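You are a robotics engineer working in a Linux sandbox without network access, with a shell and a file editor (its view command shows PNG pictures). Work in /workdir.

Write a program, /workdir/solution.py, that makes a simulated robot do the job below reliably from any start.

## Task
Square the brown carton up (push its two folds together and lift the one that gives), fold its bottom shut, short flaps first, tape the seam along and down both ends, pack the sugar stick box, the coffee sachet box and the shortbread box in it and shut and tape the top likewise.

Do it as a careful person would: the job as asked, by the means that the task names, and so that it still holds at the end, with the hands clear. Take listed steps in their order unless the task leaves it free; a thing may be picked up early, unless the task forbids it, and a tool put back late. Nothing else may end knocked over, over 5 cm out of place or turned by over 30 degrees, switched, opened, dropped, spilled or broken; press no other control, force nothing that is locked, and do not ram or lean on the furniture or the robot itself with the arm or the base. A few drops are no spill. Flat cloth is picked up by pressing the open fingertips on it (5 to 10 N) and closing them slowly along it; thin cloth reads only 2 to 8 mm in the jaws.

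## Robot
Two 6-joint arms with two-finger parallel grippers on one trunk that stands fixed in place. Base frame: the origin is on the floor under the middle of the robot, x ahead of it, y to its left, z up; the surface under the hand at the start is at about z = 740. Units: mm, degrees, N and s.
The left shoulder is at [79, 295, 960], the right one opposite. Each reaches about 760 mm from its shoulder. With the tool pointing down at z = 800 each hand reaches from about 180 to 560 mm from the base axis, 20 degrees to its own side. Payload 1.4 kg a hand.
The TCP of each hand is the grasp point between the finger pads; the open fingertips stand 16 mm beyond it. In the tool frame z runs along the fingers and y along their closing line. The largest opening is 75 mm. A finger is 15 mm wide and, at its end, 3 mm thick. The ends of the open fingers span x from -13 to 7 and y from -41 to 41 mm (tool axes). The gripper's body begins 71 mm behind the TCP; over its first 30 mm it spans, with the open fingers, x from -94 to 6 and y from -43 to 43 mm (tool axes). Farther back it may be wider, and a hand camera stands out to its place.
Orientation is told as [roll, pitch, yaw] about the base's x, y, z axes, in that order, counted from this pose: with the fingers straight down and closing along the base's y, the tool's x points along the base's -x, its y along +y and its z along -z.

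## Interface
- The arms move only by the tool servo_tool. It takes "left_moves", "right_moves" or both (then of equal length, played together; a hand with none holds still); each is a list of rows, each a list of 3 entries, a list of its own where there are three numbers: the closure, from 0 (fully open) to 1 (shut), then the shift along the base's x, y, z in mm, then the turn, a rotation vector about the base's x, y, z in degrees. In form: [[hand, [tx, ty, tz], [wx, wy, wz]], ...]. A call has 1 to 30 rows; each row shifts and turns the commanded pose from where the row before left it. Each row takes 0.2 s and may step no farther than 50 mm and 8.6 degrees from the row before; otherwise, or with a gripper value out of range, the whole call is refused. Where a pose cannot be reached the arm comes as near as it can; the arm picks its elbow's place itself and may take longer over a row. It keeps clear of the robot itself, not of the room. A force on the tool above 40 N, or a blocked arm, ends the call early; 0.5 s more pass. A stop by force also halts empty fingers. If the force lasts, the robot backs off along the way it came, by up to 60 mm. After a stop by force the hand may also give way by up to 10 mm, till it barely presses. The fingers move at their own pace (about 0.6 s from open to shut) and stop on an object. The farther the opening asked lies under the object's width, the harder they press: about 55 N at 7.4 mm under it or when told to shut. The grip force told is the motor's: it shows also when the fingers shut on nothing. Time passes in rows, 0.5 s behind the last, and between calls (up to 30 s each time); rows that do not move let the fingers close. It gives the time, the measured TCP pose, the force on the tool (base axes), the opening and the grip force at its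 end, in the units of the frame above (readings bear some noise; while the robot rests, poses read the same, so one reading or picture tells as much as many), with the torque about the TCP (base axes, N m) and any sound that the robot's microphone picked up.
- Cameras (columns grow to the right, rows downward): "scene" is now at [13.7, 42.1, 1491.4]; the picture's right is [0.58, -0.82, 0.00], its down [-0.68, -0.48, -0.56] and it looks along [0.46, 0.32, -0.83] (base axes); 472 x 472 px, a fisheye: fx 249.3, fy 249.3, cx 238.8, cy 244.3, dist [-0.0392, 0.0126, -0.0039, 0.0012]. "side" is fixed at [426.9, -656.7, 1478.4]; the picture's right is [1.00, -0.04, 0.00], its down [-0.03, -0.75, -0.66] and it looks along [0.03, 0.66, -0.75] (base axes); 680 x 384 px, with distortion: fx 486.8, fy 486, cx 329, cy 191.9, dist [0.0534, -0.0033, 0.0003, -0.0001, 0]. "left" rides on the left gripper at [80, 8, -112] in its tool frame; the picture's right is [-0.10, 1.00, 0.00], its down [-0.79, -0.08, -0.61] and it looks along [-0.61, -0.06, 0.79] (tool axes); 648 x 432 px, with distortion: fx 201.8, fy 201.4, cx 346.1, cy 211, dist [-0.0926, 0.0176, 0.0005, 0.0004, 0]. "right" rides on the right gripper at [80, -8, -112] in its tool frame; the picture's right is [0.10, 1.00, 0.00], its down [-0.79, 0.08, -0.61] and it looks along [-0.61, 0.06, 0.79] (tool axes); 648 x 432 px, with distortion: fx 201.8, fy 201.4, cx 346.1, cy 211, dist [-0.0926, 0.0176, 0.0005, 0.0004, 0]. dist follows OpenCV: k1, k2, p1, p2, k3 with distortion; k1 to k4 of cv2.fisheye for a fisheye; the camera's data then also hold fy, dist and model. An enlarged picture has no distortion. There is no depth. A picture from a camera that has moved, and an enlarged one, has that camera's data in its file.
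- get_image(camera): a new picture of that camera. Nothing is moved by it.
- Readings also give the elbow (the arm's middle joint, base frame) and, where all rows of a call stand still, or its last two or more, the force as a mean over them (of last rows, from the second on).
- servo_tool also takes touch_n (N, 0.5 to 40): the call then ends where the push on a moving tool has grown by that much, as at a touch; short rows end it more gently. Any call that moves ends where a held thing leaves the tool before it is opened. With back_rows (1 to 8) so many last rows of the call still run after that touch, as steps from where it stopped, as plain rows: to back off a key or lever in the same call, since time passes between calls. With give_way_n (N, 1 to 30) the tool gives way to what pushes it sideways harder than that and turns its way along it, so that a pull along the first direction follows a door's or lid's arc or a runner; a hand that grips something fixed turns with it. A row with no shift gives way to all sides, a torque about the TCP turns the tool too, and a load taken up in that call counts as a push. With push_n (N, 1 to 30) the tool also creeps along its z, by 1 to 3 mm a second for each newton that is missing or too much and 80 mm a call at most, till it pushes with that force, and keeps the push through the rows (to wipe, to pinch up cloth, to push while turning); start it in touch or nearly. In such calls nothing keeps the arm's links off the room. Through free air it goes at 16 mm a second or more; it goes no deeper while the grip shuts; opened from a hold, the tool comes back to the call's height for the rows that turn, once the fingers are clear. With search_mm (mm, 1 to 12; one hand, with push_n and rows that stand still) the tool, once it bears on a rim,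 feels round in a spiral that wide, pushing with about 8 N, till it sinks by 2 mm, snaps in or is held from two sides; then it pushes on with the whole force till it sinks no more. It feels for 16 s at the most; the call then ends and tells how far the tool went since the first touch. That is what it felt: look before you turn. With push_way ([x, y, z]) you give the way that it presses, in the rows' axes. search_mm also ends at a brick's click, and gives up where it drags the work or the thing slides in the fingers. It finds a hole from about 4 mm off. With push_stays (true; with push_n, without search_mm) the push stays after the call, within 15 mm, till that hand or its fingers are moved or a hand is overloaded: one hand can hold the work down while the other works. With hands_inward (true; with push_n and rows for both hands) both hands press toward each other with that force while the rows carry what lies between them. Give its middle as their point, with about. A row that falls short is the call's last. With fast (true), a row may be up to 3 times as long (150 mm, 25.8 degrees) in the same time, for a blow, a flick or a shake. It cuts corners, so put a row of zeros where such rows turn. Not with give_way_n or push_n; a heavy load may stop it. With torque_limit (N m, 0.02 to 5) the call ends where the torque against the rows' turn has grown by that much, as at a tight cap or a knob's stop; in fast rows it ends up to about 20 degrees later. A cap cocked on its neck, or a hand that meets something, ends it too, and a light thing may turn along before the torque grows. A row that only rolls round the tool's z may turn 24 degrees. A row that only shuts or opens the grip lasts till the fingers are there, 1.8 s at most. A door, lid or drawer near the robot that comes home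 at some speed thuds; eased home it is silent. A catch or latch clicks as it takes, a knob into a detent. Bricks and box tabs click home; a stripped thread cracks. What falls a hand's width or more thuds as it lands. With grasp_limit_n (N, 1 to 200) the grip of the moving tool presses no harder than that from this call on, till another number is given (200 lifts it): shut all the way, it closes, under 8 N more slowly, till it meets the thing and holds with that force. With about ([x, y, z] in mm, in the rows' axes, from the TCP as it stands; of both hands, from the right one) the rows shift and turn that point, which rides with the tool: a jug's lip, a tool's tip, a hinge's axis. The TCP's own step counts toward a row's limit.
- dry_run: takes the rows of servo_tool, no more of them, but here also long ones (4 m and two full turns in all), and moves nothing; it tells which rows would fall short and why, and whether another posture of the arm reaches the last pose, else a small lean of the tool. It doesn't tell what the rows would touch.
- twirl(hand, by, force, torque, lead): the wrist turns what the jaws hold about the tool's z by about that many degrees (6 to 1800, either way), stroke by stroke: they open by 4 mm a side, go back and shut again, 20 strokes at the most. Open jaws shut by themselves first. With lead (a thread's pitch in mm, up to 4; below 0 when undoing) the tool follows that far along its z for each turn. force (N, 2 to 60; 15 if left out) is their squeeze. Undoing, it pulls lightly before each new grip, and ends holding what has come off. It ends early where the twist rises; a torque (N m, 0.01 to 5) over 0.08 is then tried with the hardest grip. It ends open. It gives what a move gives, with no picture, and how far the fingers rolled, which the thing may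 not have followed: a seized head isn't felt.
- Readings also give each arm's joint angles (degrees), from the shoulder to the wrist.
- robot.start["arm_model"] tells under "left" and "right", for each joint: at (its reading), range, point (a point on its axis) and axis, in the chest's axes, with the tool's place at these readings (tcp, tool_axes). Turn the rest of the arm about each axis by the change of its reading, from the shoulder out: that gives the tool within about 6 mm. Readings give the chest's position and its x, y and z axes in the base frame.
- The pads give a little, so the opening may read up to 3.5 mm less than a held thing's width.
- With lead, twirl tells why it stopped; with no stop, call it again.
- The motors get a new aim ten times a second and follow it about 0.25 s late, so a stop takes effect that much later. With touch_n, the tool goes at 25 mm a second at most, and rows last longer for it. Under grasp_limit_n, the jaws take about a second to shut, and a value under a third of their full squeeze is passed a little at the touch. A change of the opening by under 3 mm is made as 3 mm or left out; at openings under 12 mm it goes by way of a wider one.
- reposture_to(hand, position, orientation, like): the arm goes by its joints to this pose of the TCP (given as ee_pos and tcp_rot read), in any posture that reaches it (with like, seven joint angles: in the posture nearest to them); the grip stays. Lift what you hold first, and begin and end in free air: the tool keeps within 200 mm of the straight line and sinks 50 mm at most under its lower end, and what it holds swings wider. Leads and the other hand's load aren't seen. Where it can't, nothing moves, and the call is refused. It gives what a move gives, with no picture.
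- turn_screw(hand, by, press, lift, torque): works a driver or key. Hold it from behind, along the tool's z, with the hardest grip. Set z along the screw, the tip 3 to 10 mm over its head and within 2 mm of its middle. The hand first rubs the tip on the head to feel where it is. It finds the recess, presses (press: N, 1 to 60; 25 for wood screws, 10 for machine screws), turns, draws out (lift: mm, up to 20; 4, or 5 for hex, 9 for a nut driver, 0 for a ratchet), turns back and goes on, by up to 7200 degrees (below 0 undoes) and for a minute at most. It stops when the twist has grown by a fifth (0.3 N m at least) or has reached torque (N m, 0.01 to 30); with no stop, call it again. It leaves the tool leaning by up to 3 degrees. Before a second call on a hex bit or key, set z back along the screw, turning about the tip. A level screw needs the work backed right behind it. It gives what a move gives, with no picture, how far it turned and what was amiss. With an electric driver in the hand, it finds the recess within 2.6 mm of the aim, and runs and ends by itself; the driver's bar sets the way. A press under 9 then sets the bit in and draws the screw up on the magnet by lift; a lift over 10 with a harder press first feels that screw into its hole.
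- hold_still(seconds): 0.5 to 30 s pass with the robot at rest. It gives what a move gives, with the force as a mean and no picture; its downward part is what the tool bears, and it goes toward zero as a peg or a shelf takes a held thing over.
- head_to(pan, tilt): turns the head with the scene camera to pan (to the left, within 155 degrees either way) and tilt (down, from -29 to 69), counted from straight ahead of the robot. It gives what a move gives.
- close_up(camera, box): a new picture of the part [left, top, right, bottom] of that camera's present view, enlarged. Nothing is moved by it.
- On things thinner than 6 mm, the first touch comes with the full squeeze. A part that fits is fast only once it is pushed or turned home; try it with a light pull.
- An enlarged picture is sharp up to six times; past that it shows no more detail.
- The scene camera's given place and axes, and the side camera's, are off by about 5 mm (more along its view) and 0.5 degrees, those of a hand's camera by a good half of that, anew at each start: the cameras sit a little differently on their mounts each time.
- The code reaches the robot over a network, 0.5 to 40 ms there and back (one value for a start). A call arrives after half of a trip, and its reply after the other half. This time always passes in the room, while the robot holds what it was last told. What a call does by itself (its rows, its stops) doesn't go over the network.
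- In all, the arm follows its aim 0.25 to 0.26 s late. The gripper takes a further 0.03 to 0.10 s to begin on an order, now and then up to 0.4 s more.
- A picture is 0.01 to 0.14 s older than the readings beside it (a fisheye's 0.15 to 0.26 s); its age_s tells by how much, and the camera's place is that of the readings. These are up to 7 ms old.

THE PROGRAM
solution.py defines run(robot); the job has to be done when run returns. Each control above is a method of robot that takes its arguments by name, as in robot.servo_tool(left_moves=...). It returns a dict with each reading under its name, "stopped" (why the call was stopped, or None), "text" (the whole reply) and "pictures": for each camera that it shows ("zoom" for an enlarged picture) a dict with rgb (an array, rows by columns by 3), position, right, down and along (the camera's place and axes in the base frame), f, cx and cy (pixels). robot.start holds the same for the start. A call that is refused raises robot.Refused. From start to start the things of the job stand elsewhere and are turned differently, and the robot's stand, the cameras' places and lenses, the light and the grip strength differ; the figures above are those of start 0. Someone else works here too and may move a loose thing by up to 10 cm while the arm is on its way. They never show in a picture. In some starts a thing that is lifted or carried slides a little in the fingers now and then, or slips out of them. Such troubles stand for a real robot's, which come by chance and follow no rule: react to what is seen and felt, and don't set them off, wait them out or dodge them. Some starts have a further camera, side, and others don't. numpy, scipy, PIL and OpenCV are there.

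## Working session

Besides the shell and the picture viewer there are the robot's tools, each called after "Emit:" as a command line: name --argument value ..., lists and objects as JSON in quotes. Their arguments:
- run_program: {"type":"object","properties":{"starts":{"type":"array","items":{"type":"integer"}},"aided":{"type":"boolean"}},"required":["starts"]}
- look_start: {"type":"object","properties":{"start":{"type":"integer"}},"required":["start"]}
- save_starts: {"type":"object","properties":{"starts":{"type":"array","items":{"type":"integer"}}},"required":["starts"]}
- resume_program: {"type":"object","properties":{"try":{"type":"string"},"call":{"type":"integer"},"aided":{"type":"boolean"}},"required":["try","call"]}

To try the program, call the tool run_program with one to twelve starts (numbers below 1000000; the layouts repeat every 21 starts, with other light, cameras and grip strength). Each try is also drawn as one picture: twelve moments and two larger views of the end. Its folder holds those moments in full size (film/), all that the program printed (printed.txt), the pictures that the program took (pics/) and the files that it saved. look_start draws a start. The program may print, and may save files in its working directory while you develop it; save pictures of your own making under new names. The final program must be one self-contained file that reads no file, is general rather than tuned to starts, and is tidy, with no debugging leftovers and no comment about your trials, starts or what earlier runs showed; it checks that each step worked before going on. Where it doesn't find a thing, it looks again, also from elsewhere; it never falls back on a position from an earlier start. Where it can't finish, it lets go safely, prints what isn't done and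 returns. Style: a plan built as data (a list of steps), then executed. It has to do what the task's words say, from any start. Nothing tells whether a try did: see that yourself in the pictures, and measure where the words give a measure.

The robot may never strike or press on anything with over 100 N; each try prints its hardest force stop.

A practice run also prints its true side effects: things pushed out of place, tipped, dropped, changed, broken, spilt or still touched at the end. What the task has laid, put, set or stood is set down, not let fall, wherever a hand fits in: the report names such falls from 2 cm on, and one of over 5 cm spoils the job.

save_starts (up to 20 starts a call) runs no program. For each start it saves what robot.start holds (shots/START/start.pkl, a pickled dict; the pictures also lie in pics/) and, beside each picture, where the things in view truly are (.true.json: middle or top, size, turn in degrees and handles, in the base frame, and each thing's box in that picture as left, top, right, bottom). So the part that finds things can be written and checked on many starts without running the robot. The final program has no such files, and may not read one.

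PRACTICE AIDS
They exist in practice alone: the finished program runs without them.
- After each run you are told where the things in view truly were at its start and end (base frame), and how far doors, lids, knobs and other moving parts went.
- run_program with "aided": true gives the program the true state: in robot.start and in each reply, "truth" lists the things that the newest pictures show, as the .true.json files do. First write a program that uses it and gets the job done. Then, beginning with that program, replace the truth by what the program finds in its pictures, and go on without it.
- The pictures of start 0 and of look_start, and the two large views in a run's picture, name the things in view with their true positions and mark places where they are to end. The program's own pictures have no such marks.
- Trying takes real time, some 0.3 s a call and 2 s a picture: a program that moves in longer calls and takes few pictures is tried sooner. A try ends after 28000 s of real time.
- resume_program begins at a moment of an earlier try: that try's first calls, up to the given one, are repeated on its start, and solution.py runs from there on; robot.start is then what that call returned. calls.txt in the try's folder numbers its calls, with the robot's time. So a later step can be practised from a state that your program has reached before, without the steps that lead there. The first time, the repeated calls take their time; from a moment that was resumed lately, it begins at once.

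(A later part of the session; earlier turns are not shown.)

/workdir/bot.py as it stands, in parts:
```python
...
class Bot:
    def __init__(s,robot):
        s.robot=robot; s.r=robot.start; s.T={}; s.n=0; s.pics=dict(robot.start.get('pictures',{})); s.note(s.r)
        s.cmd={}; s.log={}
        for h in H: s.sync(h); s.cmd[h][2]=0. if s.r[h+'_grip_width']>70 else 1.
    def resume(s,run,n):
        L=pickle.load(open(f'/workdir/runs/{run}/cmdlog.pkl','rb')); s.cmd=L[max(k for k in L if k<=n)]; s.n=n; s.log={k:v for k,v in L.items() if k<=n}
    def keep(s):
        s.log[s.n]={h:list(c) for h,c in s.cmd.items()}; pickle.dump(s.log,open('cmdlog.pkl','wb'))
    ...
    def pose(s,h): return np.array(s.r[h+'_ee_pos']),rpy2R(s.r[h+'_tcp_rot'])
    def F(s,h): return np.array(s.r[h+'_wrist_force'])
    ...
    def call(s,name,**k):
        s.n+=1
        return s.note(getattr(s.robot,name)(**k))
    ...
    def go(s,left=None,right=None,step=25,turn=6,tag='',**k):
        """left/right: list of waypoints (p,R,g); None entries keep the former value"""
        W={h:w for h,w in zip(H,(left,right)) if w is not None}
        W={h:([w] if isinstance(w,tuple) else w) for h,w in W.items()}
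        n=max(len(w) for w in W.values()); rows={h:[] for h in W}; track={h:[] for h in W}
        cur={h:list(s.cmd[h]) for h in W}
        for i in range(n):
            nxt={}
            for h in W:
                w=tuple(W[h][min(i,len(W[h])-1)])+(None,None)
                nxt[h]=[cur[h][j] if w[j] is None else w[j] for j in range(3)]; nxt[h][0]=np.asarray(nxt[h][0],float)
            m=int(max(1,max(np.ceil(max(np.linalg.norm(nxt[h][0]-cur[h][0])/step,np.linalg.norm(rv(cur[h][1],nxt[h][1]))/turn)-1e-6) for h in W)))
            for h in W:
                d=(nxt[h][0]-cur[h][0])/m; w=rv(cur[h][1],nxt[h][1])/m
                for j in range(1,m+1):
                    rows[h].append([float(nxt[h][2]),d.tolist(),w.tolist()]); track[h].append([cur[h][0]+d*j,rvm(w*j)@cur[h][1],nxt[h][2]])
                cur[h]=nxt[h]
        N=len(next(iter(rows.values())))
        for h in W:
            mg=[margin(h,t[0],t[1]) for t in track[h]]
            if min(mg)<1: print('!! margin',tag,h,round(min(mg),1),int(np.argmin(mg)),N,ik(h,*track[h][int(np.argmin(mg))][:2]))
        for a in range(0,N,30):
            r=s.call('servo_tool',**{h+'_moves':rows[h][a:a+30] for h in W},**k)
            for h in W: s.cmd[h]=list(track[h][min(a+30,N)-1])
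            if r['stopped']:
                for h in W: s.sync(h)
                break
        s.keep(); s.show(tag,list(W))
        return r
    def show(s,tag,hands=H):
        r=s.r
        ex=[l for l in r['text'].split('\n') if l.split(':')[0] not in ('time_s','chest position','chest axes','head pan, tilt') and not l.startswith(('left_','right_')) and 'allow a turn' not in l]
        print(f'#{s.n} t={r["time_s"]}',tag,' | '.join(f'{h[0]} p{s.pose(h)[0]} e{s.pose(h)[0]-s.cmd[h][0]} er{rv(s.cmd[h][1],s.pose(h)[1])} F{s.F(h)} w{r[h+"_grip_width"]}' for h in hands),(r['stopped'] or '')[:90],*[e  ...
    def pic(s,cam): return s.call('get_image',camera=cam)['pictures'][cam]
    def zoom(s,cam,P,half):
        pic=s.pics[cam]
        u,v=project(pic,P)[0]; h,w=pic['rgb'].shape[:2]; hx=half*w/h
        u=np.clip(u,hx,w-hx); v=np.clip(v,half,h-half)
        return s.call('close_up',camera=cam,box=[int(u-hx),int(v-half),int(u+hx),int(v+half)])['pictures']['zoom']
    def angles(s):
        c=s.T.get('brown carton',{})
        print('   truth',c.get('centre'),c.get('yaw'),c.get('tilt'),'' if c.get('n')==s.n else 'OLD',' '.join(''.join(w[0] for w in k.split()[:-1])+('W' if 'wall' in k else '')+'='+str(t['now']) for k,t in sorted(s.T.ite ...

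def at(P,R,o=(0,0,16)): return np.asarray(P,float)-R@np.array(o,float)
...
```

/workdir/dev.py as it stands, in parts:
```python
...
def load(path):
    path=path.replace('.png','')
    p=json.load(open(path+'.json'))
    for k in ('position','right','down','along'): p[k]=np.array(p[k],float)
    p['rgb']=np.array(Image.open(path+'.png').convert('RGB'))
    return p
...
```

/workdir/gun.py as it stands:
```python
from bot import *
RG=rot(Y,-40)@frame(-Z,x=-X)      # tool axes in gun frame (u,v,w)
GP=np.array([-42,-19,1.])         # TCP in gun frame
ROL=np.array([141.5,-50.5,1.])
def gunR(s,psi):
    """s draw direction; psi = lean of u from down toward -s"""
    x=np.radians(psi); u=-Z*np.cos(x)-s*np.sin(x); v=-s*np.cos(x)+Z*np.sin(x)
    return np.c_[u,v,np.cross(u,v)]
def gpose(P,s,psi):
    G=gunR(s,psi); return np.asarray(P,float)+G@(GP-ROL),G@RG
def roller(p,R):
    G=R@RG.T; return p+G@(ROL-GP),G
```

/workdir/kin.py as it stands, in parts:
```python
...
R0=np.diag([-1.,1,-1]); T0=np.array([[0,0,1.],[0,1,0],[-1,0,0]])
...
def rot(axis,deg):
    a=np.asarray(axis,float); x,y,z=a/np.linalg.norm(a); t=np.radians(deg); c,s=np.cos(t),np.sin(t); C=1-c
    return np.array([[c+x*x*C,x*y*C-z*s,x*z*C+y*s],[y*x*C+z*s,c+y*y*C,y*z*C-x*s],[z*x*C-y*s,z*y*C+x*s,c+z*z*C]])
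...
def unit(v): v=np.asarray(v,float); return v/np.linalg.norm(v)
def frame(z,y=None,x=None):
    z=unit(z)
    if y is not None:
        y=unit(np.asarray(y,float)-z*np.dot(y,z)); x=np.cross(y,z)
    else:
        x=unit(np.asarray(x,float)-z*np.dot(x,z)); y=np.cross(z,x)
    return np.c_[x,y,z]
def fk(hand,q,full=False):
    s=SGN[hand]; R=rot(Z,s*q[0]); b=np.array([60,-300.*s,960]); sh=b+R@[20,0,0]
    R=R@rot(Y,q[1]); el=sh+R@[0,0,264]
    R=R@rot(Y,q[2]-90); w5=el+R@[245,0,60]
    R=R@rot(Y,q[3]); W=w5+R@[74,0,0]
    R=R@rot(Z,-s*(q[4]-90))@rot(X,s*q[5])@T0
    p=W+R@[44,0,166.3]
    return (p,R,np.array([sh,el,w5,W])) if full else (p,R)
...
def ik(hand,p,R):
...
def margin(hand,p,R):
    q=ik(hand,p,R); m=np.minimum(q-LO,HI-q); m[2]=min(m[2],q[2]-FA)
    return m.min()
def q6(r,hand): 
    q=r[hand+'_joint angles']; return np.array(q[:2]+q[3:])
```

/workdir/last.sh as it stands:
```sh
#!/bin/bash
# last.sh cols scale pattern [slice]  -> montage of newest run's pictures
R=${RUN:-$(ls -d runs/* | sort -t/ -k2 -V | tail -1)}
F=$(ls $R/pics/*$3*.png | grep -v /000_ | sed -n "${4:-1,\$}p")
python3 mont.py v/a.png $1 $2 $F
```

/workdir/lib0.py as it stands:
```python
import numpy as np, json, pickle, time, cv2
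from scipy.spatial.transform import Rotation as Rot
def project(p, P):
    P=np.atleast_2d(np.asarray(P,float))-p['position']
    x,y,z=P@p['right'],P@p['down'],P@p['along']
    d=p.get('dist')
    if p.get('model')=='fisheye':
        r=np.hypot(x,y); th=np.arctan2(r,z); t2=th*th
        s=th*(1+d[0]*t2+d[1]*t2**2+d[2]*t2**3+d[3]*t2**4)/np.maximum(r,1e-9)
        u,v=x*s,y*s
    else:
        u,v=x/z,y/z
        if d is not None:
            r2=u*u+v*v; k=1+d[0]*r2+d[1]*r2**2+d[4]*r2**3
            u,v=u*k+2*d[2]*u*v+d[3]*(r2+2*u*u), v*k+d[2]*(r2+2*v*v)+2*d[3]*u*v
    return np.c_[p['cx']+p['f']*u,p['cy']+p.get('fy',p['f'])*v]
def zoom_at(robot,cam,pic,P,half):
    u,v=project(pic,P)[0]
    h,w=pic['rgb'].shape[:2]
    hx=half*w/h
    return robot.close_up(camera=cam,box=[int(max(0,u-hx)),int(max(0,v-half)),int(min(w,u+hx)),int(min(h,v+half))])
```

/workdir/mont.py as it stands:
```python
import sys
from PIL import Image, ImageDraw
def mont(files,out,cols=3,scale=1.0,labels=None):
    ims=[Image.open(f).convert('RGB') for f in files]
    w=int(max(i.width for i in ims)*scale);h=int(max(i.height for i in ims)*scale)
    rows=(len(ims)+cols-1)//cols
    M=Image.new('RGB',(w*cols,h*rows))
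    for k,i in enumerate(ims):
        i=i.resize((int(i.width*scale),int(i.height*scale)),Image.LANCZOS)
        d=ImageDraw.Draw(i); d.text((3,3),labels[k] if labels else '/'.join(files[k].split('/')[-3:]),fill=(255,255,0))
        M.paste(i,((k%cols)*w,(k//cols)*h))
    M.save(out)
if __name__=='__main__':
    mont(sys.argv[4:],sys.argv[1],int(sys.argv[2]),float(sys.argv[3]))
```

View /workdir/v/a.png

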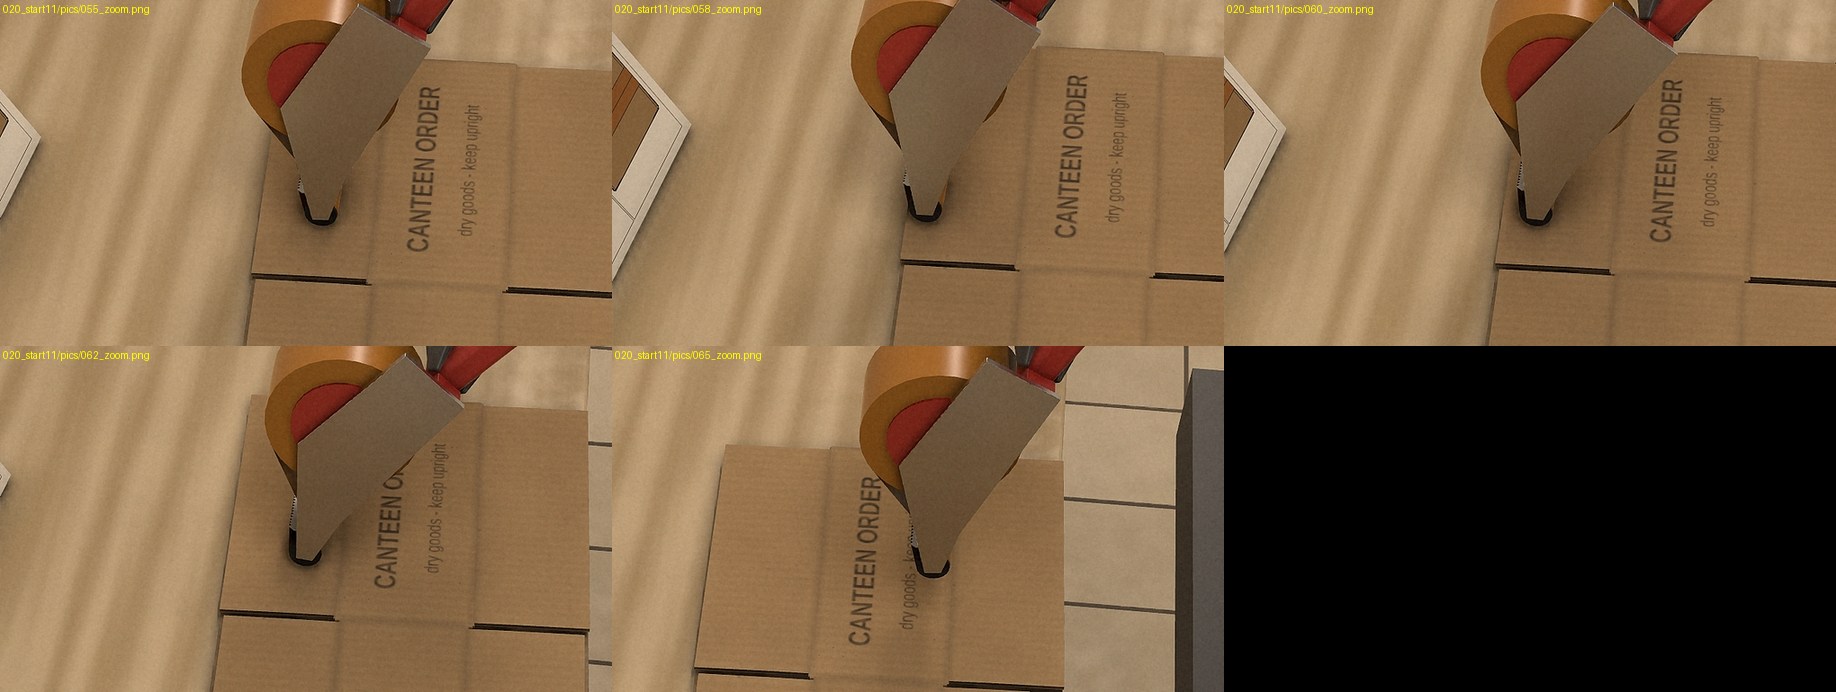

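```bash
cd /workdir; cat > solution.py <<'E'
import sys,warnings; sys.path.insert(0,'/workdir'); warnings.simplefilter('ignore')
from gun import *
def run(robot):
    b=Bot(robot); b.resume('019_start11',42)
    b.pic('side'); b.pic('scene')
    S=np.array(b.pics['side']['position']); print(S)
    for k,(s,psi) in enumerate(((-X,20),(unit([-1,-1,0]),20),(unit([-1,1,0]),10),(Y,-10),(unit([-1,-.3,0]),100))):
        P=np.array([470,-150,900.]) if k<4 else np.array([600,-100,1000.])
        p,R=gpose(P,s,psi); print(ik('right',p,R))
        if margin('right',p,R)<0: continue
        b.go(right=(p,R),step=40,turn=8); P=roller(*b.pose('right'))[0]
        b.zoom('side',P+[0,0,20],32); b.zoom('scene',P+[0,0,20],30)
    u=unit([.3,1,0.5]); w=unit(np.array([0,0,1.])-u*u[2]); G=np.c_[u,np.cross(w,u),w]
    for G in (rot(Z,60),rot(Z,60)@rot(Y,-40),rot(Z,60)@rot(X,-60)):
        P=np.array([400,50,1100.]); p,R=P+G@(GP-ROL),G@RG; print(ik('right',p,R))
        if margin('right',p,R)<0: continue
        b.go(right=(p,R),step=40,turn=8); P=roller(*b.pose('right'))[0]
        b.zoom('side',P,36); b.zoom('scene',P,36)
E
```

```text
(no output)
```

Emit:
resume_program --try "019_start11" --call 42 --aided true

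```text
start 11: the program ran to its end; ended at 41 s after 14 calls; force stops 0; side effects: order gun is still touched; picture: runs/021_start11/film.png
truly, at the start (base frame, mm): brown carton middle [366.0, -137.0, 742.0], turned -88.0 degrees; sugar stick box middle [342.0, 131.0, 758.0], turned -89.0 degrees; brown carton inside top [321.0, -139.0, 828.0], turned -88.0 degrees; coffee sachet box middle [489.0, 90.0, 760.0], turned -80.0 degrees; shortbread box middle [533.0, 239.0, 757.0], turned -163.0 degrees; brown carton left wall middle [364.0, -102.0, 749.0], turned to 2.0 degrees (shut 90.0, open 0.0); brown carton front bottom flap middle [272.0, -141.0, 742.0], turned to 0.0 degrees (shut 90.0, open 0.0); brown carton left bottom flap middle [274.0, -106.0, 749.0], turned to 0.0 degrees (shut 90.0, open 0.0); brown carton front top flap middle [459.0, -133.0, 742.0], turned to 0.0 degrees (shut 90.0, open 0.0); brown carton left top flap middle [454.0, -98.0, 749.0], turned to 0.0 degrees (shut 90.0, open 0.0); brown carton back wall middle [373.0, -306.0, 752.0], turned to 178.0 degrees (shut 90.0, open 0.0); brown carton back bottom flap middle [279.0, -310.0, 752.0], turned to 0.0 degrees (shut 90.0, open 0.0); brown carton back top flap middle [467.0, -303.0, 752.0], turned to 0.0 degrees (shut 90.0, open 0.0); red tape gun middle [540.0, -490.0, 769.0], turned 9.0 degrees
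truly, at the end (base frame, mm): brown carton middle [370.0, -149.0, 742.0], turned -88.0 degrees; sugar stick box middle [342.0, 131.0, 758.0], turned -89.0 degrees; brown carton inside top [326.0, -151.0, 828.0], turned -88.0 degrees; coffee sachet box middle [489.0, 90.0, 760.0], turned -80.0 degrees; shortbread box middle [533.0, 239.0, 757.0], turned -163.0 degrees; red tape gun middle [299.0, -64.0, 1030.0], turned 62.0 degrees; brown carton left bottom flap middle [279.0, -118.0, 749.0], turned to 0.0 degrees (shut 90.0, open 0.0); brown carton front bottom flap middle [277.0, -153.0, 742.0], turned to 0.1 degrees (shut 90.0, open 0.0); brown carton left wall middle [369.0, -114.0, 749.0], turned to 2.0 degrees (shut 90.0, open 0.0); brown carton left top flap middle [459.0, -110.0, 749.0], turned to 0.0 degrees (shut 90.0, open 0.0); brown carton front top flap middle [464.0, -145.0, 742.0], turned to 0.1 degrees (shut 90.0, open 0.0); brown carton back bottom flap middle [283.0, -323.0, 752.0], turned to 0.0 degrees (shut 90.0, open 0.0); brown carton back wall middle [377.0, -319.0, 752.0], turned to 178.0 degrees (shut 90.0, open 0.0); brown carton back top flap middle [471.0, -315.0, 751.0], turned to 0.4 degrees (shut 90.0, open 0.0)
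truly, parts that move: brown carton left wall turns from 90 (shut) to 0 (open) degrees: 2 at the start, 2 to 2 on the way, 2 at the end; brown carton front bottom flap turns from 90 (shut) to 0 (open) degrees: 0 at the start, 0 to 0.1 on the way, 0.1 at the end; brown carton left bottom flap turns from 90 (shut) to 0 (open) degrees: 0 at the start, 0 to 0 on the way, 0 at the end; brown carton front top flap turns from 90 (shut) to 0 (open) degrees: 0 at the start, 0 to 0.1 on the way, 0.1 at the end; brown carton left top flap turns from 90 (shut) to 0 (open) degrees: 0 at the start, 0 to 0 on the way, 0 at the end; brown carton back wall turns from 90 (shut) to 0 (open) degrees: 178 at the start, 178 to 178 on the way, 178 at the end; brown carton back bottom flap turns from 90 (shut) to 0 (open) degrees: 0 at the start, 0 to 0 on the way, 0 at the end; brown carton back top flap turns from 90 (shut) to 0 (open) degrees: 0 at the start, 0 to 0.4 on the way, 0.4 at the end
[ 329.7  582.  1678.1]
[-0.9 12.2 90.7 58.2 39.7 88.6]
#45 t=32.1  r p[ 434.3 -151.4 1060.9] e[ -2.5  -1.4 -22.3] er[-2.8  3.8 -1.3] F[-9.7  1.1 -8.1] w21.8 
[ -0.1  90.  -43.7   0.   45.9  21.9]
[  9.7  -6.9 113.8  25.7  69.4 149.1]
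[  16.3  -13.9  122.6   20.8   96.2 -161.9]
[ -4.   30.6 136.3 -96.   19.9 100.3]
[ 37.9 -14.1  95.   61.2  76.  -17.3]
#48 t=36.5  r p[ 273.4 -102.8 1082.7] e[ -7.6  -9.6 -17.3] er[-4.1  4.2 -0.4] F[4.3 2.  0. ] w21.8 
[ 33.5 -24.9 159.9 -33.9  63.9  -4.9]
#51 t=38.1  r p[292.5 -66.  946.3] e[ -9.9 -10.  -35.7] er[-5.   6.1 -0.7] F[ 0.  -0.5  0.5] w21.8 
[ 68.2 -25.6 130.4  20.4 138.4 -41.8]
#54 t=40.6  r p[ 289.1 -106.1 1050. ] e[ -5.5  -5.1 -22.7] er[-5.2  3.5  1.5] F[-0.5 -0.2 -9.1] w21.8
```

```bash
cd /workdir; ./last.sh 4 0.75 zoom 2,17
```

```text
(no output)
```

View /workdir/v/a.png

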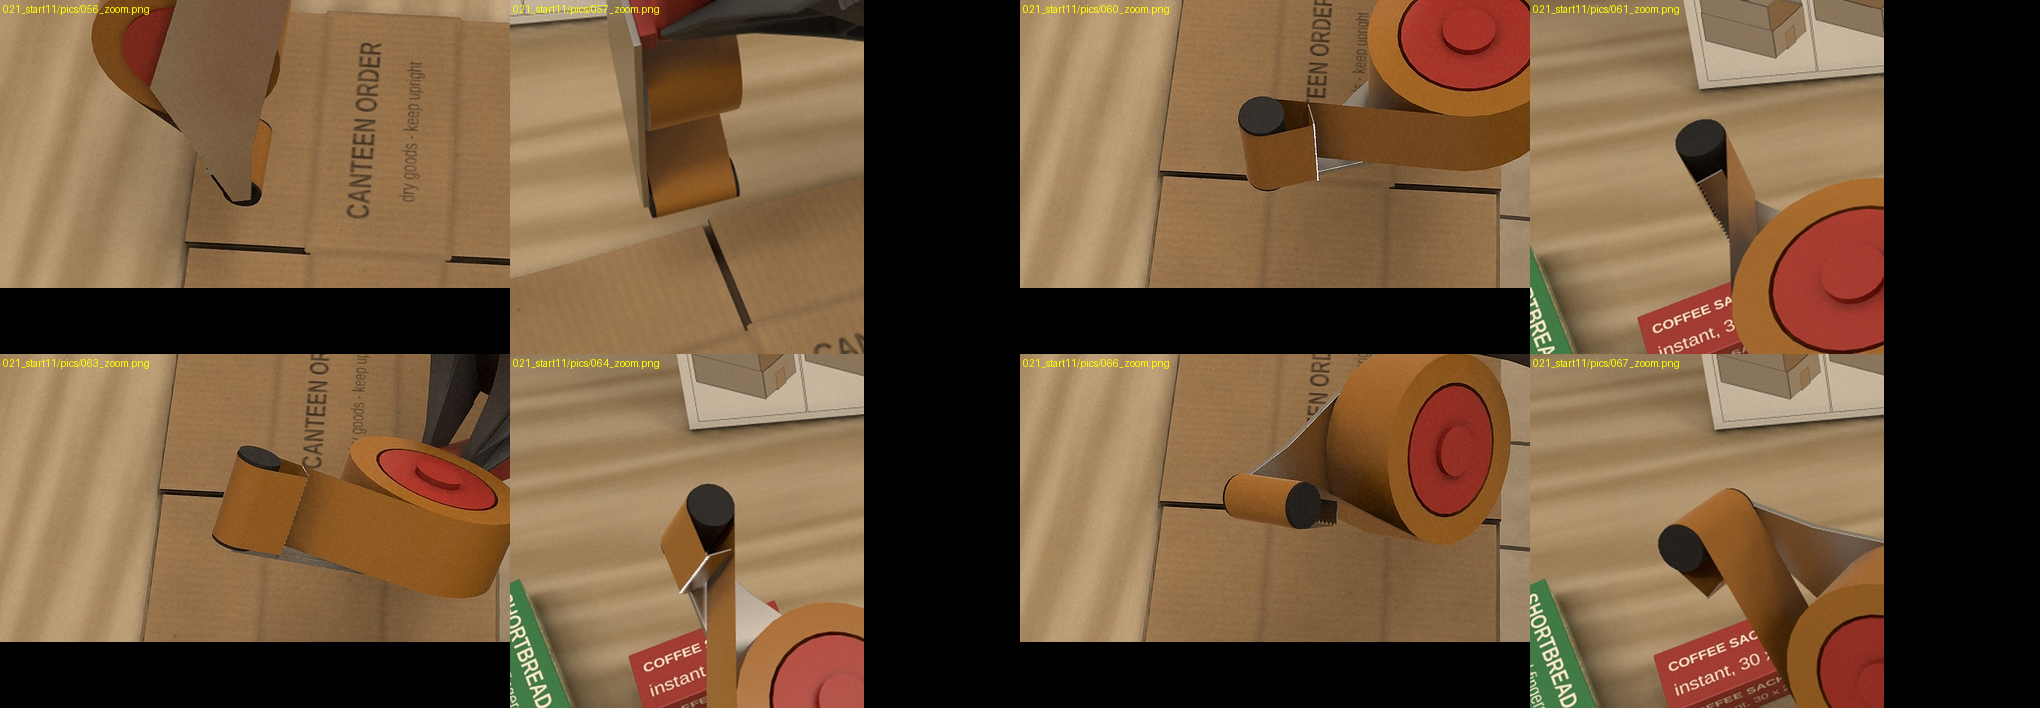

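```bash
cd /workdir
python3 - <<'E'
s=open('bot.py').read()
s=s.replace("        s.keep(); s.show(tag,list(W))","        if not r['stopped'] and 'out of reach' not in r['text']:\n            for h in W: s.raw.append((h,s.cmd[h][0],s.cmd[h][1],q6(r,h),s.F(h),np.array(r[h+'_moment'])))\n            pickle.dump(s.raw,open('raw.pkl','wb'))\n        s.keep(); s.show(tag,list(W))")
s=s.replace("s.cmd={}; s.log={}","s.cmd={}; s.log={}; s.raw=[]")
open('bot.py','w').write(s)
E
cat > solution.py <<'E'
import sys,warnings; sys.path.insert(0,'/workdir'); warnings.simplefilter('ignore')
from bot import *
def run(robot):
    b=Bot(robot); b.resume('013_start1',44)
    c=np.array([472,-50,740.]); y=np.radians(-87); a=np.array([np.cos(y),np.sin(y),0]); t=np.cross(Z,a)
    b.go(left=[(b.cmd['left'][0]+[0,10,120],),([250,350,1000],R0)],step=45)
    RR=frame(-Z+0.15*t,y=-a)
    def top(al,d):
        x=np.radians(al); return at(c+a*(90+170*np.cos(x))+Z*(7+170*np.sin(x)-d),RR)
    def ang(): b.angles(); return b.T['right wall']['now'] if b.T['right wall']['n']==b.n else b.T['left wall']['now']
    al=35
    for goal,wait in ((100,0),(100,10),(120,0),(140,0),(140,10)):
        b.go(right=[(top(al,-40),RR,1),(top(al,12),)],step=20); ang()
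        b.go(right=[(top(x,12),) for x in np.linspace(al,goal,12)[1:]],step=20); ang()
        if wait: b.call('hold_still',seconds=wait); ang()
        cur=ang(); 
        b.go(right=[(top(x,12),) for x in np.linspace(goal,90,4)[1:]],step=20); ang()
        b.go(right=[(top(90,-40),),(None,),(None,)],step=20); ang()
        b.call('hold_still',seconds=3); al=ang()
        c=np.array(b.T['brown carton']['centre']); c[2]=740
        print('=====',goal,wait,al)
    b.pic('side')
E
```

```text
(no output)
```

Emit:
resume_program --try "013_start1" --call 44 --aided true

```text
start 1: the program ran to its end; ended at 138 s after 29 calls; force stops 0; side effects: none; picture: runs/022_start1/film.png
truly, at the start (base frame, mm): brown carton middle [471.0, -60.0, 742.0], turned -88.0 degrees; sugar stick box middle [330.0, 179.0, 758.0], turned 31.0 degrees; brown carton inside top [427.0, -62.0, 828.0], turned -88.0 degrees; coffee sachet box middle [462.0, 197.0, 760.0], turned -97.0 degrees; shortbread box middle [582.0, 190.0, 757.0], turned 12.0 degrees; brown carton left bottom flap middle [380.0, -29.0, 749.0], turned to 0.0 degrees (shut 90.0, open 0.0); brown carton front bottom flap middle [377.0, -64.0, 742.0], turned to 0.0 degrees (shut 90.0, open 0.0); brown carton back bottom flap middle [384.0, -234.0, 752.0], turned to 0.0 degrees (shut 90.0, open 0.0); brown carton left wall middle [470.0, -25.0, 749.0], turned to 2.0 degrees (shut 90.0, open 0.0); brown carton right bottom flap middle [390.0, -269.0, 745.0], turned to -0.0 degrees (shut 90.0, open 0.0); brown carton back wall middle [478.0, -230.0, 752.0], turned to 178.0 degrees (shut 90.0, open 0.0); brown carton left top flap middle [559.0, -21.0, 749.0], turned to 0.0 degrees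 (shut 90.0, open 0.0); brown carton right wall middle [480.0, -265.0, 745.0], turned to 2.0 degrees (shut 90.0, open 0.0); brown carton front top flap middle [565.0, -56.0, 742.0], turned to 0.0 degrees (shut 90.0, open 0.0); brown carton back top flap middle [572.0, -226.0, 752.0], turned to 0.0 degrees (shut 90.0, open 0.0); brown carton right top flap middle [570.0, -261.0, 745.0], turned to -0.0 degrees (shut 90.0, open 0.0)
truly, at the end (base frame, mm): brown carton middle [471.0, -40.0, 742.0], turned -87.0 degrees; sugar stick box middle [330.0, 179.0, 758.0], turned 31.0 degrees; brown carton inside top [427.0, -42.0, 828.0], turned -87.0 degrees; coffee sachet box middle [462.0, 197.0, 760.0], turned -97.0 degrees; shortbread box middle [582.0, 190.0, 757.0], turned 12.0 degrees; brown carton back wall middle [479.0, -201.0, 799.0], turned to 161.5 degrees (shut 90.0, open 0.0); brown carton back bottom flap middle [385.0, -205.0, 799.0], turned to 0.2 degrees (shut 90.0, open 0.0); brown carton back top flap middle [573.0, -196.0, 799.0], turned to 0.1 degrees (shut 90.0, open 0.0); brown carton right wall middle [481.0, -241.0, 769.0], turned to 18.5 degrees (shut 90.0, open 0.0); brown carton left wall middle [469.0, 0.0, 772.0], turned to 18.5 degrees (shut 90.0, open 0.0); brown carton right bottom flap middle [391.0, -245.0, 769.0], turned to -0.3 degrees (shut 90.0, open 0.0); brown carton right top flap middle [571.0, -236.0, 769.0], turned to -0.1 degrees (shut 90.0, open 0.0); brown carton left bottom flap middle [379.0, -4.0, 772.0], turned to 0.0 degrees (shut 90.0, open 0.0); brown carton left top flap middle [559.0, 5.0, 772.0], turned to 0.6 degrees (shut 90.0, open 0.0); brown carton front bottom flap middle [377.0, -44.0, 742.0], turned to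 0.1 degrees (shut 90.0, open 0.0); brown carton front top flap middle [565.0, -35.0, 742.0], turned to 0.4 degrees (shut 90.0, open 0.0)
truly, parts that move: brown carton left bottom flap turns from 90 (shut) to 0 (open) degrees: 0 at the start, 0 to 0 on the way, 0 at the end; brown carton front bottom flap turns from 90 (shut) to 0 (open) degrees: 0 at the start, 0 to 0.1 on the way, 0.1 at the end; brown carton back bottom flap turns from 90 (shut) to 0 (open) degrees: 0 at the start, 0 to 0.2 on the way, 0.2 at the end; brown carton left wall turns from 90 (shut) to 0 (open) degrees: 2 at the start, 2 to 104.4 on the way, 18.5 at the end; brown carton right bottom flap turns from 90 (shut) to 0 (open) degrees: -0 at the start, -0.3 to -0 on the way, -0.3 at the end; brown carton back wall turns from 90 (shut) to 0 (open) degrees: 178 at the start, 75.6 to 178 on the way, 161.5 at the end; brown carton left top flap turns from 90 (shut) to 0 (open) degrees: 0 at the start, 0 to 1.1 on the way, 0.6 at the end; brown carton right wall turns from 90 (shut) to 0 (open) degrees: 2 at the start, 2 to 104.4 on the way, 18.5 at the end
  truth [471.0, -42.0, 742.0] -87.0 0  bW=155.8 lt=0.8 lW=24.2 rW=24.2
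#58 t=89.9  r p[468.3 -51.9 899.9] e[-0.6 -1.8  1.9] er[ 1.  -0.   0.1] F[-7.1 -5.3 -2.1] w0.0 
   truth [471.0, -42.0, 742.0] -87.0 0  bW=155.8 lt=0.8 lW=24.2 rW=24.2
   truth [471.0, -42.0, 742.0] -87.0 0  bW=155.8 lt=0.8 lW=24.2 rW=24.2
#59 t=91.6  r p[ 473.5 -136.2  916.8] e[ 0.2 -1.2 -4. ] er[ 0.3  0.3 -0.2] F[1.2 1.5 0. ] w0.0 
   truth [471.0, -42.0, 742.0] -87.0 0  bW=155.8 lt=0.8 lW=24.2 rW=24.2
#60 t=93.2  r p[ 473.2 -136.   974.7] e[-0.1 -1.   1.9] er[ 0.5 -0.5 -0.1] F[-4.1 -0.5 -1.3] w0.0 
   truth [471.0, -42.0, 742.0] -87.0 0  bW=155.8 lt=0.8 lW=24.2 rW=24.2
   truth [471.0, -42.0, 742.0] -87.0 0  bW=155.8 lt=0.8 lW=24.2 rW=24.2
===== 120 0 24.2
#62 t=99.8  r p[ 481.8 -286.9  825.8] e[ 0.3 -0.1  5.3] er[ 0.4 -0.4 -0.1] F[-2.6  0.3  2.6] w0.0 
   truth [471.0, -41.0, 742.0] -87.0 0  bW=158.6 lt=0.7 lW=21.4 rW=21.4
#63 t=104.8  r p[467.1  -2.8 862.2] e[ 0.6 -0.8  2.1] er[ 1.  -0.   0.1] F[ 1.1 -0.3  1. ] w0.0 
   truth [471.0, -41.0, 742.0] -87.0 0  bW=158.6 lt=0.7 lW=21.4 rW=21.4
   truth [471.0, -41.0, 742.0] -87.0 0  bW=158.6 lt=0.7 lW=21.4 rW=21.4
#64 t=107.1  r p[ 473.3 -132.   919.1] e[-0.   0.  -1.7] er[ 0.3  0.2 -0.3] F[5.3 1.8 2.2] w0.0 
   truth [471.0, -41.0, 742.0] -87.0 0  bW=158.6 lt=0.7 lW=21.4 rW=21.4
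#65 t=108.7  r p[ 473.8 -132.1  973. ] e[ 0.5 -0.1  0.2] er[ 0.5 -0.4 -0.2] F[-3.7 -1.7 -1.7] w0.0 
   truth [471.0, -41.0, 742.0] -87.0 0  bW=158.6 lt=0.7 lW=21.4 rW=21.4
   truth [471.0, -41.0, 742.0] -87.0 0  bW=158.6 lt=0.7 lW=21.4 rW=21.4
===== 140 0 21.4
#67 t=115.3  r p[ 481.9 -289.4  817.6] e[ 0.3 -0.3  4.7] er[ 0.4 -0.5 -0.2] F[ 3.3 -0.4  2.8] w0.0 
   truth [471.0, -40.0, 742.0] -87.0 0  bW=161.5 lt=0.6 lW=18.5 rW=18.5
#68 t=120.3  r p[466.4  -3.  862.7] e[-0.1 -2.   2.6] er[1.  0.1 0.1] F[-10.7  -7.1  -1.8] w0.0 
   truth [471.0, -40.0, 742.0] -87.0 0  bW=161.5 lt=0.6 lW=18.5 rW=18.5
   truth [471.0, -40.0, 742.0] -87.0 0  bW=161.5 lt=0.6 lW=18.5 rW=18.5
   truth [471.0, -40.0, 742.0] -87.0 0  bW=161.5 lt=0.6 lW=18.5 rW=18.5
#70 t=133.1  r p[ 473.7 -132.4  919.2] e[ 0.4 -1.4 -1.6] er[ 0.3  0.2 -0.3] F[14.9  7.   3.5] w0.0 
   truth [471.0, -40.0, 742.0] -87.0 0  bW=161.5 lt=0.6 lW=18.5 rW=18.5
#71 t=134.7  r p[ 472.9 -132.4  974.6] e[-0.4 -1.4  1.8] er[ 0.6 -0.5 -0.2] F[-3.6 -1.1 -1.6] w0.0 
   truth [471.0, -40.0, 742.0] -87.0 0  bW=161.5 lt=0.6 lW=18.5 rW=18.5
   truth [471.0, -40.0, 742.0] -87.0 0  bW=161.5 lt=0.6 lW=18.5 rW=18.5
===== 140 10 18.5
```

```bash
cd /workdir; cat > solution.py <<'E'
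import sys,warnings; sys.path.insert(0,'/workdir'); warnings.simplefilter('ignore')
from bot import *
def run(robot):
    b=Bot(robot); b.resume('013_start1',44)
    c=np.array([472,-50,740.]); y=np.radians(-87); a=np.array([np.cos(y),np.sin(y),0]); t=np.cross(Z,a)
    b.go(left=[(b.cmd['left'][0]+[0,10,120],),([250,350,1000],R0)],step=45)
    z=unit(t-a); G=c+a*100-t*108+Z*103
    Rs=[frame(z,y=Z),frame(z,y=-Z)]
    for R in Rs: print(ik('right',G-z*70,R),ik('right',G,R))
    R=Rs[1]
    b.go(right=[(b.cmd['right'][0]+[-60,-30,100],),(G-z*90+Z*100,R,0.2),(G-z*70,)],step=40,turn=8); b.pic('right')
    b.go(right=[(G,)],step=15); b.go(right=[(None,None,1),(None,None,1)]); b.angles(); b.pic('side')
    E=np.array([520,-130,740+245.])
    for f in (20,40,60,75,90):
        x=np.radians(f); P=G+(E-G)*f/90; P[2]=740+245*np.sin(x)+103*np.cos(x)+(25 if f>70 else 0)
        b.go(right=(P,rot(a,-f)@R),step=15,turn=4); b.angles()
    b.pic('side')
    b.go(right=(E-Z*3,),step=10); b.angles()
    b.go(right=[(None,None,0.3),(None,None,0.3)]); b.angles()
    b.go(right=(E-b.cmd['right'][1][:,2]*70,)); b.angles(); b.pic('side')
    for k,x in b.T.items():
        if 'now' in x: print(k,x['centre'],x['now'],x['n'])
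E
python3 - <<'E'
from kin import *
y=np.radians(-87); a=np.array([np.cos(y),np.sin(y),0]); t=np.cross(Z,a); c=np.array([472,-50,740.])
print(rot(a,-90)@-t)
z=unit(t-a); G=c+a*100-t*108+Z*103
np.set_printoptions(precision=1,suppress=True)
for R in [frame(z,y=Z),frame(z,y=-Z)]: print(ik('right',G-z*70,R),ik('right',G,R),ik('right',[520,-130,1010],rot(a,-90)@R))
E
```

```text
[-6.09738494e-17  4.17724393e-19  1.00000000e+00]
[ -18.2   71.   159.2 -140.2   23.8   90. ] [  -2.1   64.4  153.  -127.4   39.9   90. ] [ 2.6 49.  46.2 85.1 45.  89.5]
[  -0.8   97.   167.1 -174.1   41.2  -90. ] [  16.9   76.4  162.1 -148.6   58.9  -90. ] [ 10.2  90.   -3.5   0.   45.5 -79.9]
```

```bash
cd /workdir; python3 - <<'E'
from kin import *
print('pitch fwd; feasible TCP radius from J1 (margin>3)')
for p in (-45,-30,-15,0,15,30,45,60,75,90):
    s=f'{p:4d} '
    for z in (750,800,850,900,950,1000,1050,1100,1150):
        ok=[r for r in range(50,850,10) if margin('right',[60+r,-300,z],rot(Y,-p)@R0)>3]
        s+=f'| {z}:{min(ok)}-{max(ok)} ' if ok else f'| {z}:   -    '
    print(s)
print('sideways lean (tip to the left, +), tool x toward robot')
for p in (30,45,60,75,85):
    s=f'{p:4d} '
    for z in (750,800,850,900,950,1000,1050,1100,1150):
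        ok=[r for r in range(50,850,10) if margin('right',[60+r,-300+166*np.sin(np.radians(p)),z],rot(X,p)@R0)>3]
        s+=f'| {z}:{min(ok)}-{max(ok)} ' if ok else f'| {z}:   -    '
    print(s)
E
```

```text
pitch fwd; feasible TCP radius from J1 (margin>3)
 -45 | 750:50-270 | 800:50-250 | 850:50-210 | 900:50-150 | 950:   -    | 1000:   -    | 1050:   -    | 1100:   -    | 1150:   -    
 -30 | 750:50-350 | 800:50-330 | 850:50-300 | 900:50-240 | 950:   -    | 1000:   -    | 1050:   -    | 1100:   -    | 1150:   -    
 -15 | 750:50-420 | 800:50-410 | 850:50-390 | 900:50-350 | 950:60-280 | 1000:   -    | 1050:   -    | 1100:   -    | 1150:   -    
   0 | 750:70-490 | 800:50-480 | 850:50-470 | 900:50-440 | 950:50-400 | 1000:120-330 | 1050:   -    | 1100:   -    | 1150:   -    
  15 | 750:140-550 | 800:100-540 | 850:50-530 | 900:50-520 | 950:50-490 | 1000:80-460 | 1050:150-390 | 1100:   -    | 1150:   -    
  30 | 750:200-610 | 800:180-610 | 850:80-600 | 900:50-580 | 950:50-560 | 1000:60-540 | 1050:100-500 | 1100:150-450 | 1150:270-320 
  45 | 750:260-670 | 800:250-670 | 850:200-660 | 900:120-650 | 950:90-630 | 1000:90-610 | 1050:90-580 | 1100:90-540 | 1150:130-490 
  60 | 750:340-710 | 800:310-720 | 850:300-710 | 900:190-710 | 950:170-700 | 1000:130-680 | 1050:130-650 | 1100:130-620 | 1150:130-580 
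  75 | 750:480-740 | 800:440-750 | 850:360-750 | 900:330-750 | 950:270-740 | 1000:200-730 | 1050:170-710 | 1100:150-690 | 1150:150-660 
  90 | 750:600-740 | 800:580-760 | 850:550-770 | 900:490-770 | 950:360-770 | 1000:320-760 | 1050:230-750 | 1100:200-740 | 1150:170-720 
sideways lean (tip to the left, +), tool x toward robot
  30 | 750:80-490 | 800:60-480 | 850:50-470 | 900:50-460 | 950:50-420 | 1000:80-370 | 1050:   -    | 1100:   -    | 1150:   -    
  45 | 750:80-490 | 800:70-490 | 850:50-480 | 900:50-470 | 950:50-440 | 1000:50-400 | 1050:130-320 | 1100:   -    | 1150:   -    
  60 | 750:60-480 | 800:80-490 | 850:70-480 | 900:50-480 | 950:50-460 | 1000:50-430 | 1050:70-380 | 1100:180-270 | 1150:   -    
  75 | 750:50-480 | 800:70-490 | 850:80-490 | 900:60-480 | 950:50-480 | 1000:50-460 | 1050:50-420 | 1100:90-370 | 1150:   -    
  85 | 750:50-470 | 800:50-480 | 850:70-490 | 900:70-490 | 950:50-480 | 1000:50-470 | 1050:50-440 | 1100:60-400 | 1150:130-320 
```

```bash
cd /workdir
cat > solution.py <<'E'
import sys,warnings; sys.path.insert(0,'/workdir'); warnings.simplefilter('ignore')
from bot import *
import io,contextlib
def run(robot):
    b=Bot(robot)
    with contextlib.redirect_stdout(io.StringIO()):
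        b.go(left=(np.array([200,500,1000.]),rot(Z,50)@R0,1),step=45,turn=8)
        for P,R in (([300,-430,756],R0),([300,-470,756],rot(Z,-40)@rot(X,30)@R0),([420,-420,753],rot(Y,-35)@R0)):
            P=np.array(P,float)
            b.go(right=[(P+Z*80,R,1),(P+Z*10,)],step=40,turn=8)
            for d in ((0,0,-20),(0,0,-50),(0,40,-50),(0,-40,-50),(30,0,-50),(-30,0,-50),(0,0,-30),(0,0,0)):
                b.go(right=[(P+d,)]+[(None,)]*3,step=15)
            b.go(right=(P+Z*80,))
    print(robot.start['arm_model']['right'])
E
cat > fitk.py <<'E'
import sys,pickle
from kin import *
np.set_printoptions(precision=2,suppress=True,linewidth=200)
def jac(h,q):
    p,R=fk(h,q); J=np.zeros((6,6))
    for i in range(6):
        d=np.zeros(6); d[i]=1e-3; p2,R2=fk(h,q+d)
        J[:3,i]=(p2-p)/1000/np.radians(1e-3); J[3:,i]=Rot.from_matrix(R2@R.T).as_rotvec()/np.radians(1e-3)
    return J
D=[];T=[]
for f in sys.argv[1:]:
    for h,p,R,q,F,M in pickle.load(open(f+'/raw.pkl','rb')):
        dq=np.radians(q-ik(h,p,R)); tau=jac(h,q).T@np.r_[F,M]; D.append(dq); T.append(tau)
D=np.array(D);T=np.array(T)
for i in range(6):
    k=D[:,i]@T[:,i]/(D[:,i]@D[:,i]); print(i,round(k,1),'resid',round(np.std(T[:,i]-k*D[:,i]),2),'range deg',np.degrees([D[:,i].min(),D[:,i].max()]))
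E
```

```text
(no output)
```

Emit:
run_program --starts '[1]' --aided true

```text
start 1: the program ran to its end; ended at 50 s after 31 calls; force stops 13, the hardest at 57 N; side effects: none; picture: runs/023_start1/film.png
truly, at the start (base frame, mm): brown carton middle [471.0, -60.0, 742.0], turned -88.0 degrees; sugar stick box middle [330.0, 179.0, 758.0], turned 31.0 degrees; brown carton inside top [427.0, -62.0, 828.0], turned -88.0 degrees; coffee sachet box middle [462.0, 197.0, 760.0], turned -97.0 degrees; shortbread box middle [582.0, 190.0, 757.0], turned 12.0 degrees; brown carton left bottom flap middle [380.0, -29.0, 749.0], turned to 0.0 degrees (shut 90.0, open 0.0); brown carton front bottom flap middle [377.0, -64.0, 742.0], turned to 0.0 degrees (shut 90.0, open 0.0); brown carton back bottom flap middle [384.0, -234.0, 752.0], turned to 0.0 degrees (shut 90.0, open 0.0); brown carton left wall middle [470.0, -25.0, 749.0], turned to 2.0 degrees (shut 90.0, open 0.0); brown carton right bottom flap middle [390.0, -269.0, 745.0], turned to -0.0 degrees (shut 90.0, open 0.0); brown carton back wall middle [478.0, -230.0, 752.0], turned to 178.0 degrees (shut 90.0, open 0.0); brown carton left top flap middle [559.0, -21.0, 749.0], turned to 0.0 degrees (shut 90.0, open 0.0); brown carton right wall middle [480.0, -265.0, 745.0], turned to 2.0 degrees (shut 90.0, open 0.0); brown carton front top flap middle [565.0, -56.0, 742.0], turned to 0.0 degrees (shut 90.0, open 0.0); brown carton back top flap middle [572.0, -226.0, 752.0], turned to 0.0 degrees (shut 90.0, open 0.0); brown carton right top flap middle [570.0, -261.0, 745.0], turned to -0.0 degrees (shut 90.0, open 0.0)
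truly, at the end (base frame, mm): brown carton middle [471.0, -60.0, 742.0], turned -88.0 degrees; sugar stick box middle [330.0, 179.0, 758.0], turned 31.0 degrees; brown carton inside top [427.0, -62.0, 828.0], turned -88.0 degrees; coffee sachet box middle [462.0, 197.0, 760.0], turned -97.0 degrees; shortbread box middle [582.0, 190.0, 757.0], turned 12.0 degrees; brown carton right bottom flap middle [390.0, -269.0, 745.0], turned to -0.0 degrees (shut 90.0, open 0.0); brown carton right wall middle [480.0, -265.0, 745.0], turned to 2.0 degrees (shut 90.0, open 0.0); brown carton back bottom flap middle [384.0, -234.0, 752.0], turned to 0.0 degrees (shut 90.0, open 0.0); red tape gun middle [602.0, -469.0, 769.0], turned 18.0 degrees; brown carton back wall middle [478.0, -230.0, 752.0], turned to 178.0 degrees (shut 90.0, open 0.0); brown carton right top flap middle [570.0, -261.0, 745.0], turned to -0.0 degrees (shut 90.0, open 0.0); brown carton back top flap middle [572.0, -226.0, 752.0], turned to 0.0 degrees (shut 90.0, open 0.0); brown carton front bottom flap middle [377.0, -64.0, 742.0], turned to 0.0 degrees (shut 90.0, open 0.0); brown carton front top flap middle [565.0, -56.0, 742.0], turned to 0.0 degrees (shut 90.0, open 0.0); brown carton left bottom flap middle [380.0, -29.0, 749.0], turned to 0.0 degrees (shut 90.0, open 0.0); brown carton left wall middle [470.0, -25.0, 749.0], turned to 2.0 degrees (shut 90.0, open 0.0)
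truly, parts that move: brown carton left bottom flap turns from 90 (shut) to 0 (open) degrees: 0 at the start, 0 to 0 on the way, 0 at the end; brown carton front bottom flap turns from 90 (shut) to 0 (open) degrees: 0 at the start, 0 to 0 on the way, 0 at the end; brown carton back bottom flap turns from 90 (shut) to 0 (open) degrees: 0 at the start, 0 to 0 on the way, 0 at the end; brown carton left wall turns from 90 (shut) to 0 (open) degrees: 2 at the start, 2 to 2 on the way, 2 at the end; brown carton right bottom flap turns from 90 (shut) to 0 (open) degrees: -0 at the start, -0 to -0 on the way, -0 at the end; brown carton back wall turns from 90 (shut) to 0 (open) degrees: 178 at the start, 178 to 178 on the way, 178 at the end; brown carton left top flap turns from 90 (shut) to 0 (open) degrees: 0 at the start, 0 to 0 on the way, 0 at the end; brown carton right wall turns from 90 (shut) to 0 (open) degrees: 2 at the start, 2 to 2 on the way, 2 at the end
{'at': [41.31, 11.47, 0.0, 86.54, 81.75, 90.3, 41.14], 'range': [[-148.0, 173.0], [-88.0, 118.0], [0.0, 0.0], [2.0, 175.0], [-88.0, 88.0], [2.0, 178.0], [-118.0, 118.0]], 'point': [[60.0, -300.0, -40.9], [75.0, -286.8, 0.0], [75.0, -286.8, 0.0], [114.4, -252.1, 258.7], [302.9, -86.4, 284.0], [332.9, -60.2, 210.2], [303.4, -86.3, 174.7]], 'axis': [[0.0, 0.0, 1.0], [-0.6602, 0.7511, 0.0], [0.0, 0.0, 0.0], [-0.6602, 0.7511, 0.0], [-0.6602, 0.7511, 0.0], [-0.7511, -0.6602, -0.0042], [0.0066, -0.0011, -1.0]], 'slides': [False, False, False, False, False, False, False], 'tcp': [260.3, -86.6, 43.4], 'tool_axes': [[-1.0, -0.0029, -0.0066], [-0.0029, 1.0, -0.0011], [0.0066, -0.0011, -1.0]]}
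```

```bash
cd /workdir; python3 fitk.py runs/023_start1
```

```text
0 69.4 resid 0.46 range deg [-2.36  0.34]
1 80.0 resid 1.2 range deg [-5.51  2.24]
2 53.1 resid 0.93 range deg [-2.06  1.52]
3 14.7 resid 0.59 range deg [-6.48 13.44]
4 11.7 resid 0.21 range deg [-11.28   3.11]
5 6.8 resid 0.12 range deg [-2.4   2.79]
```

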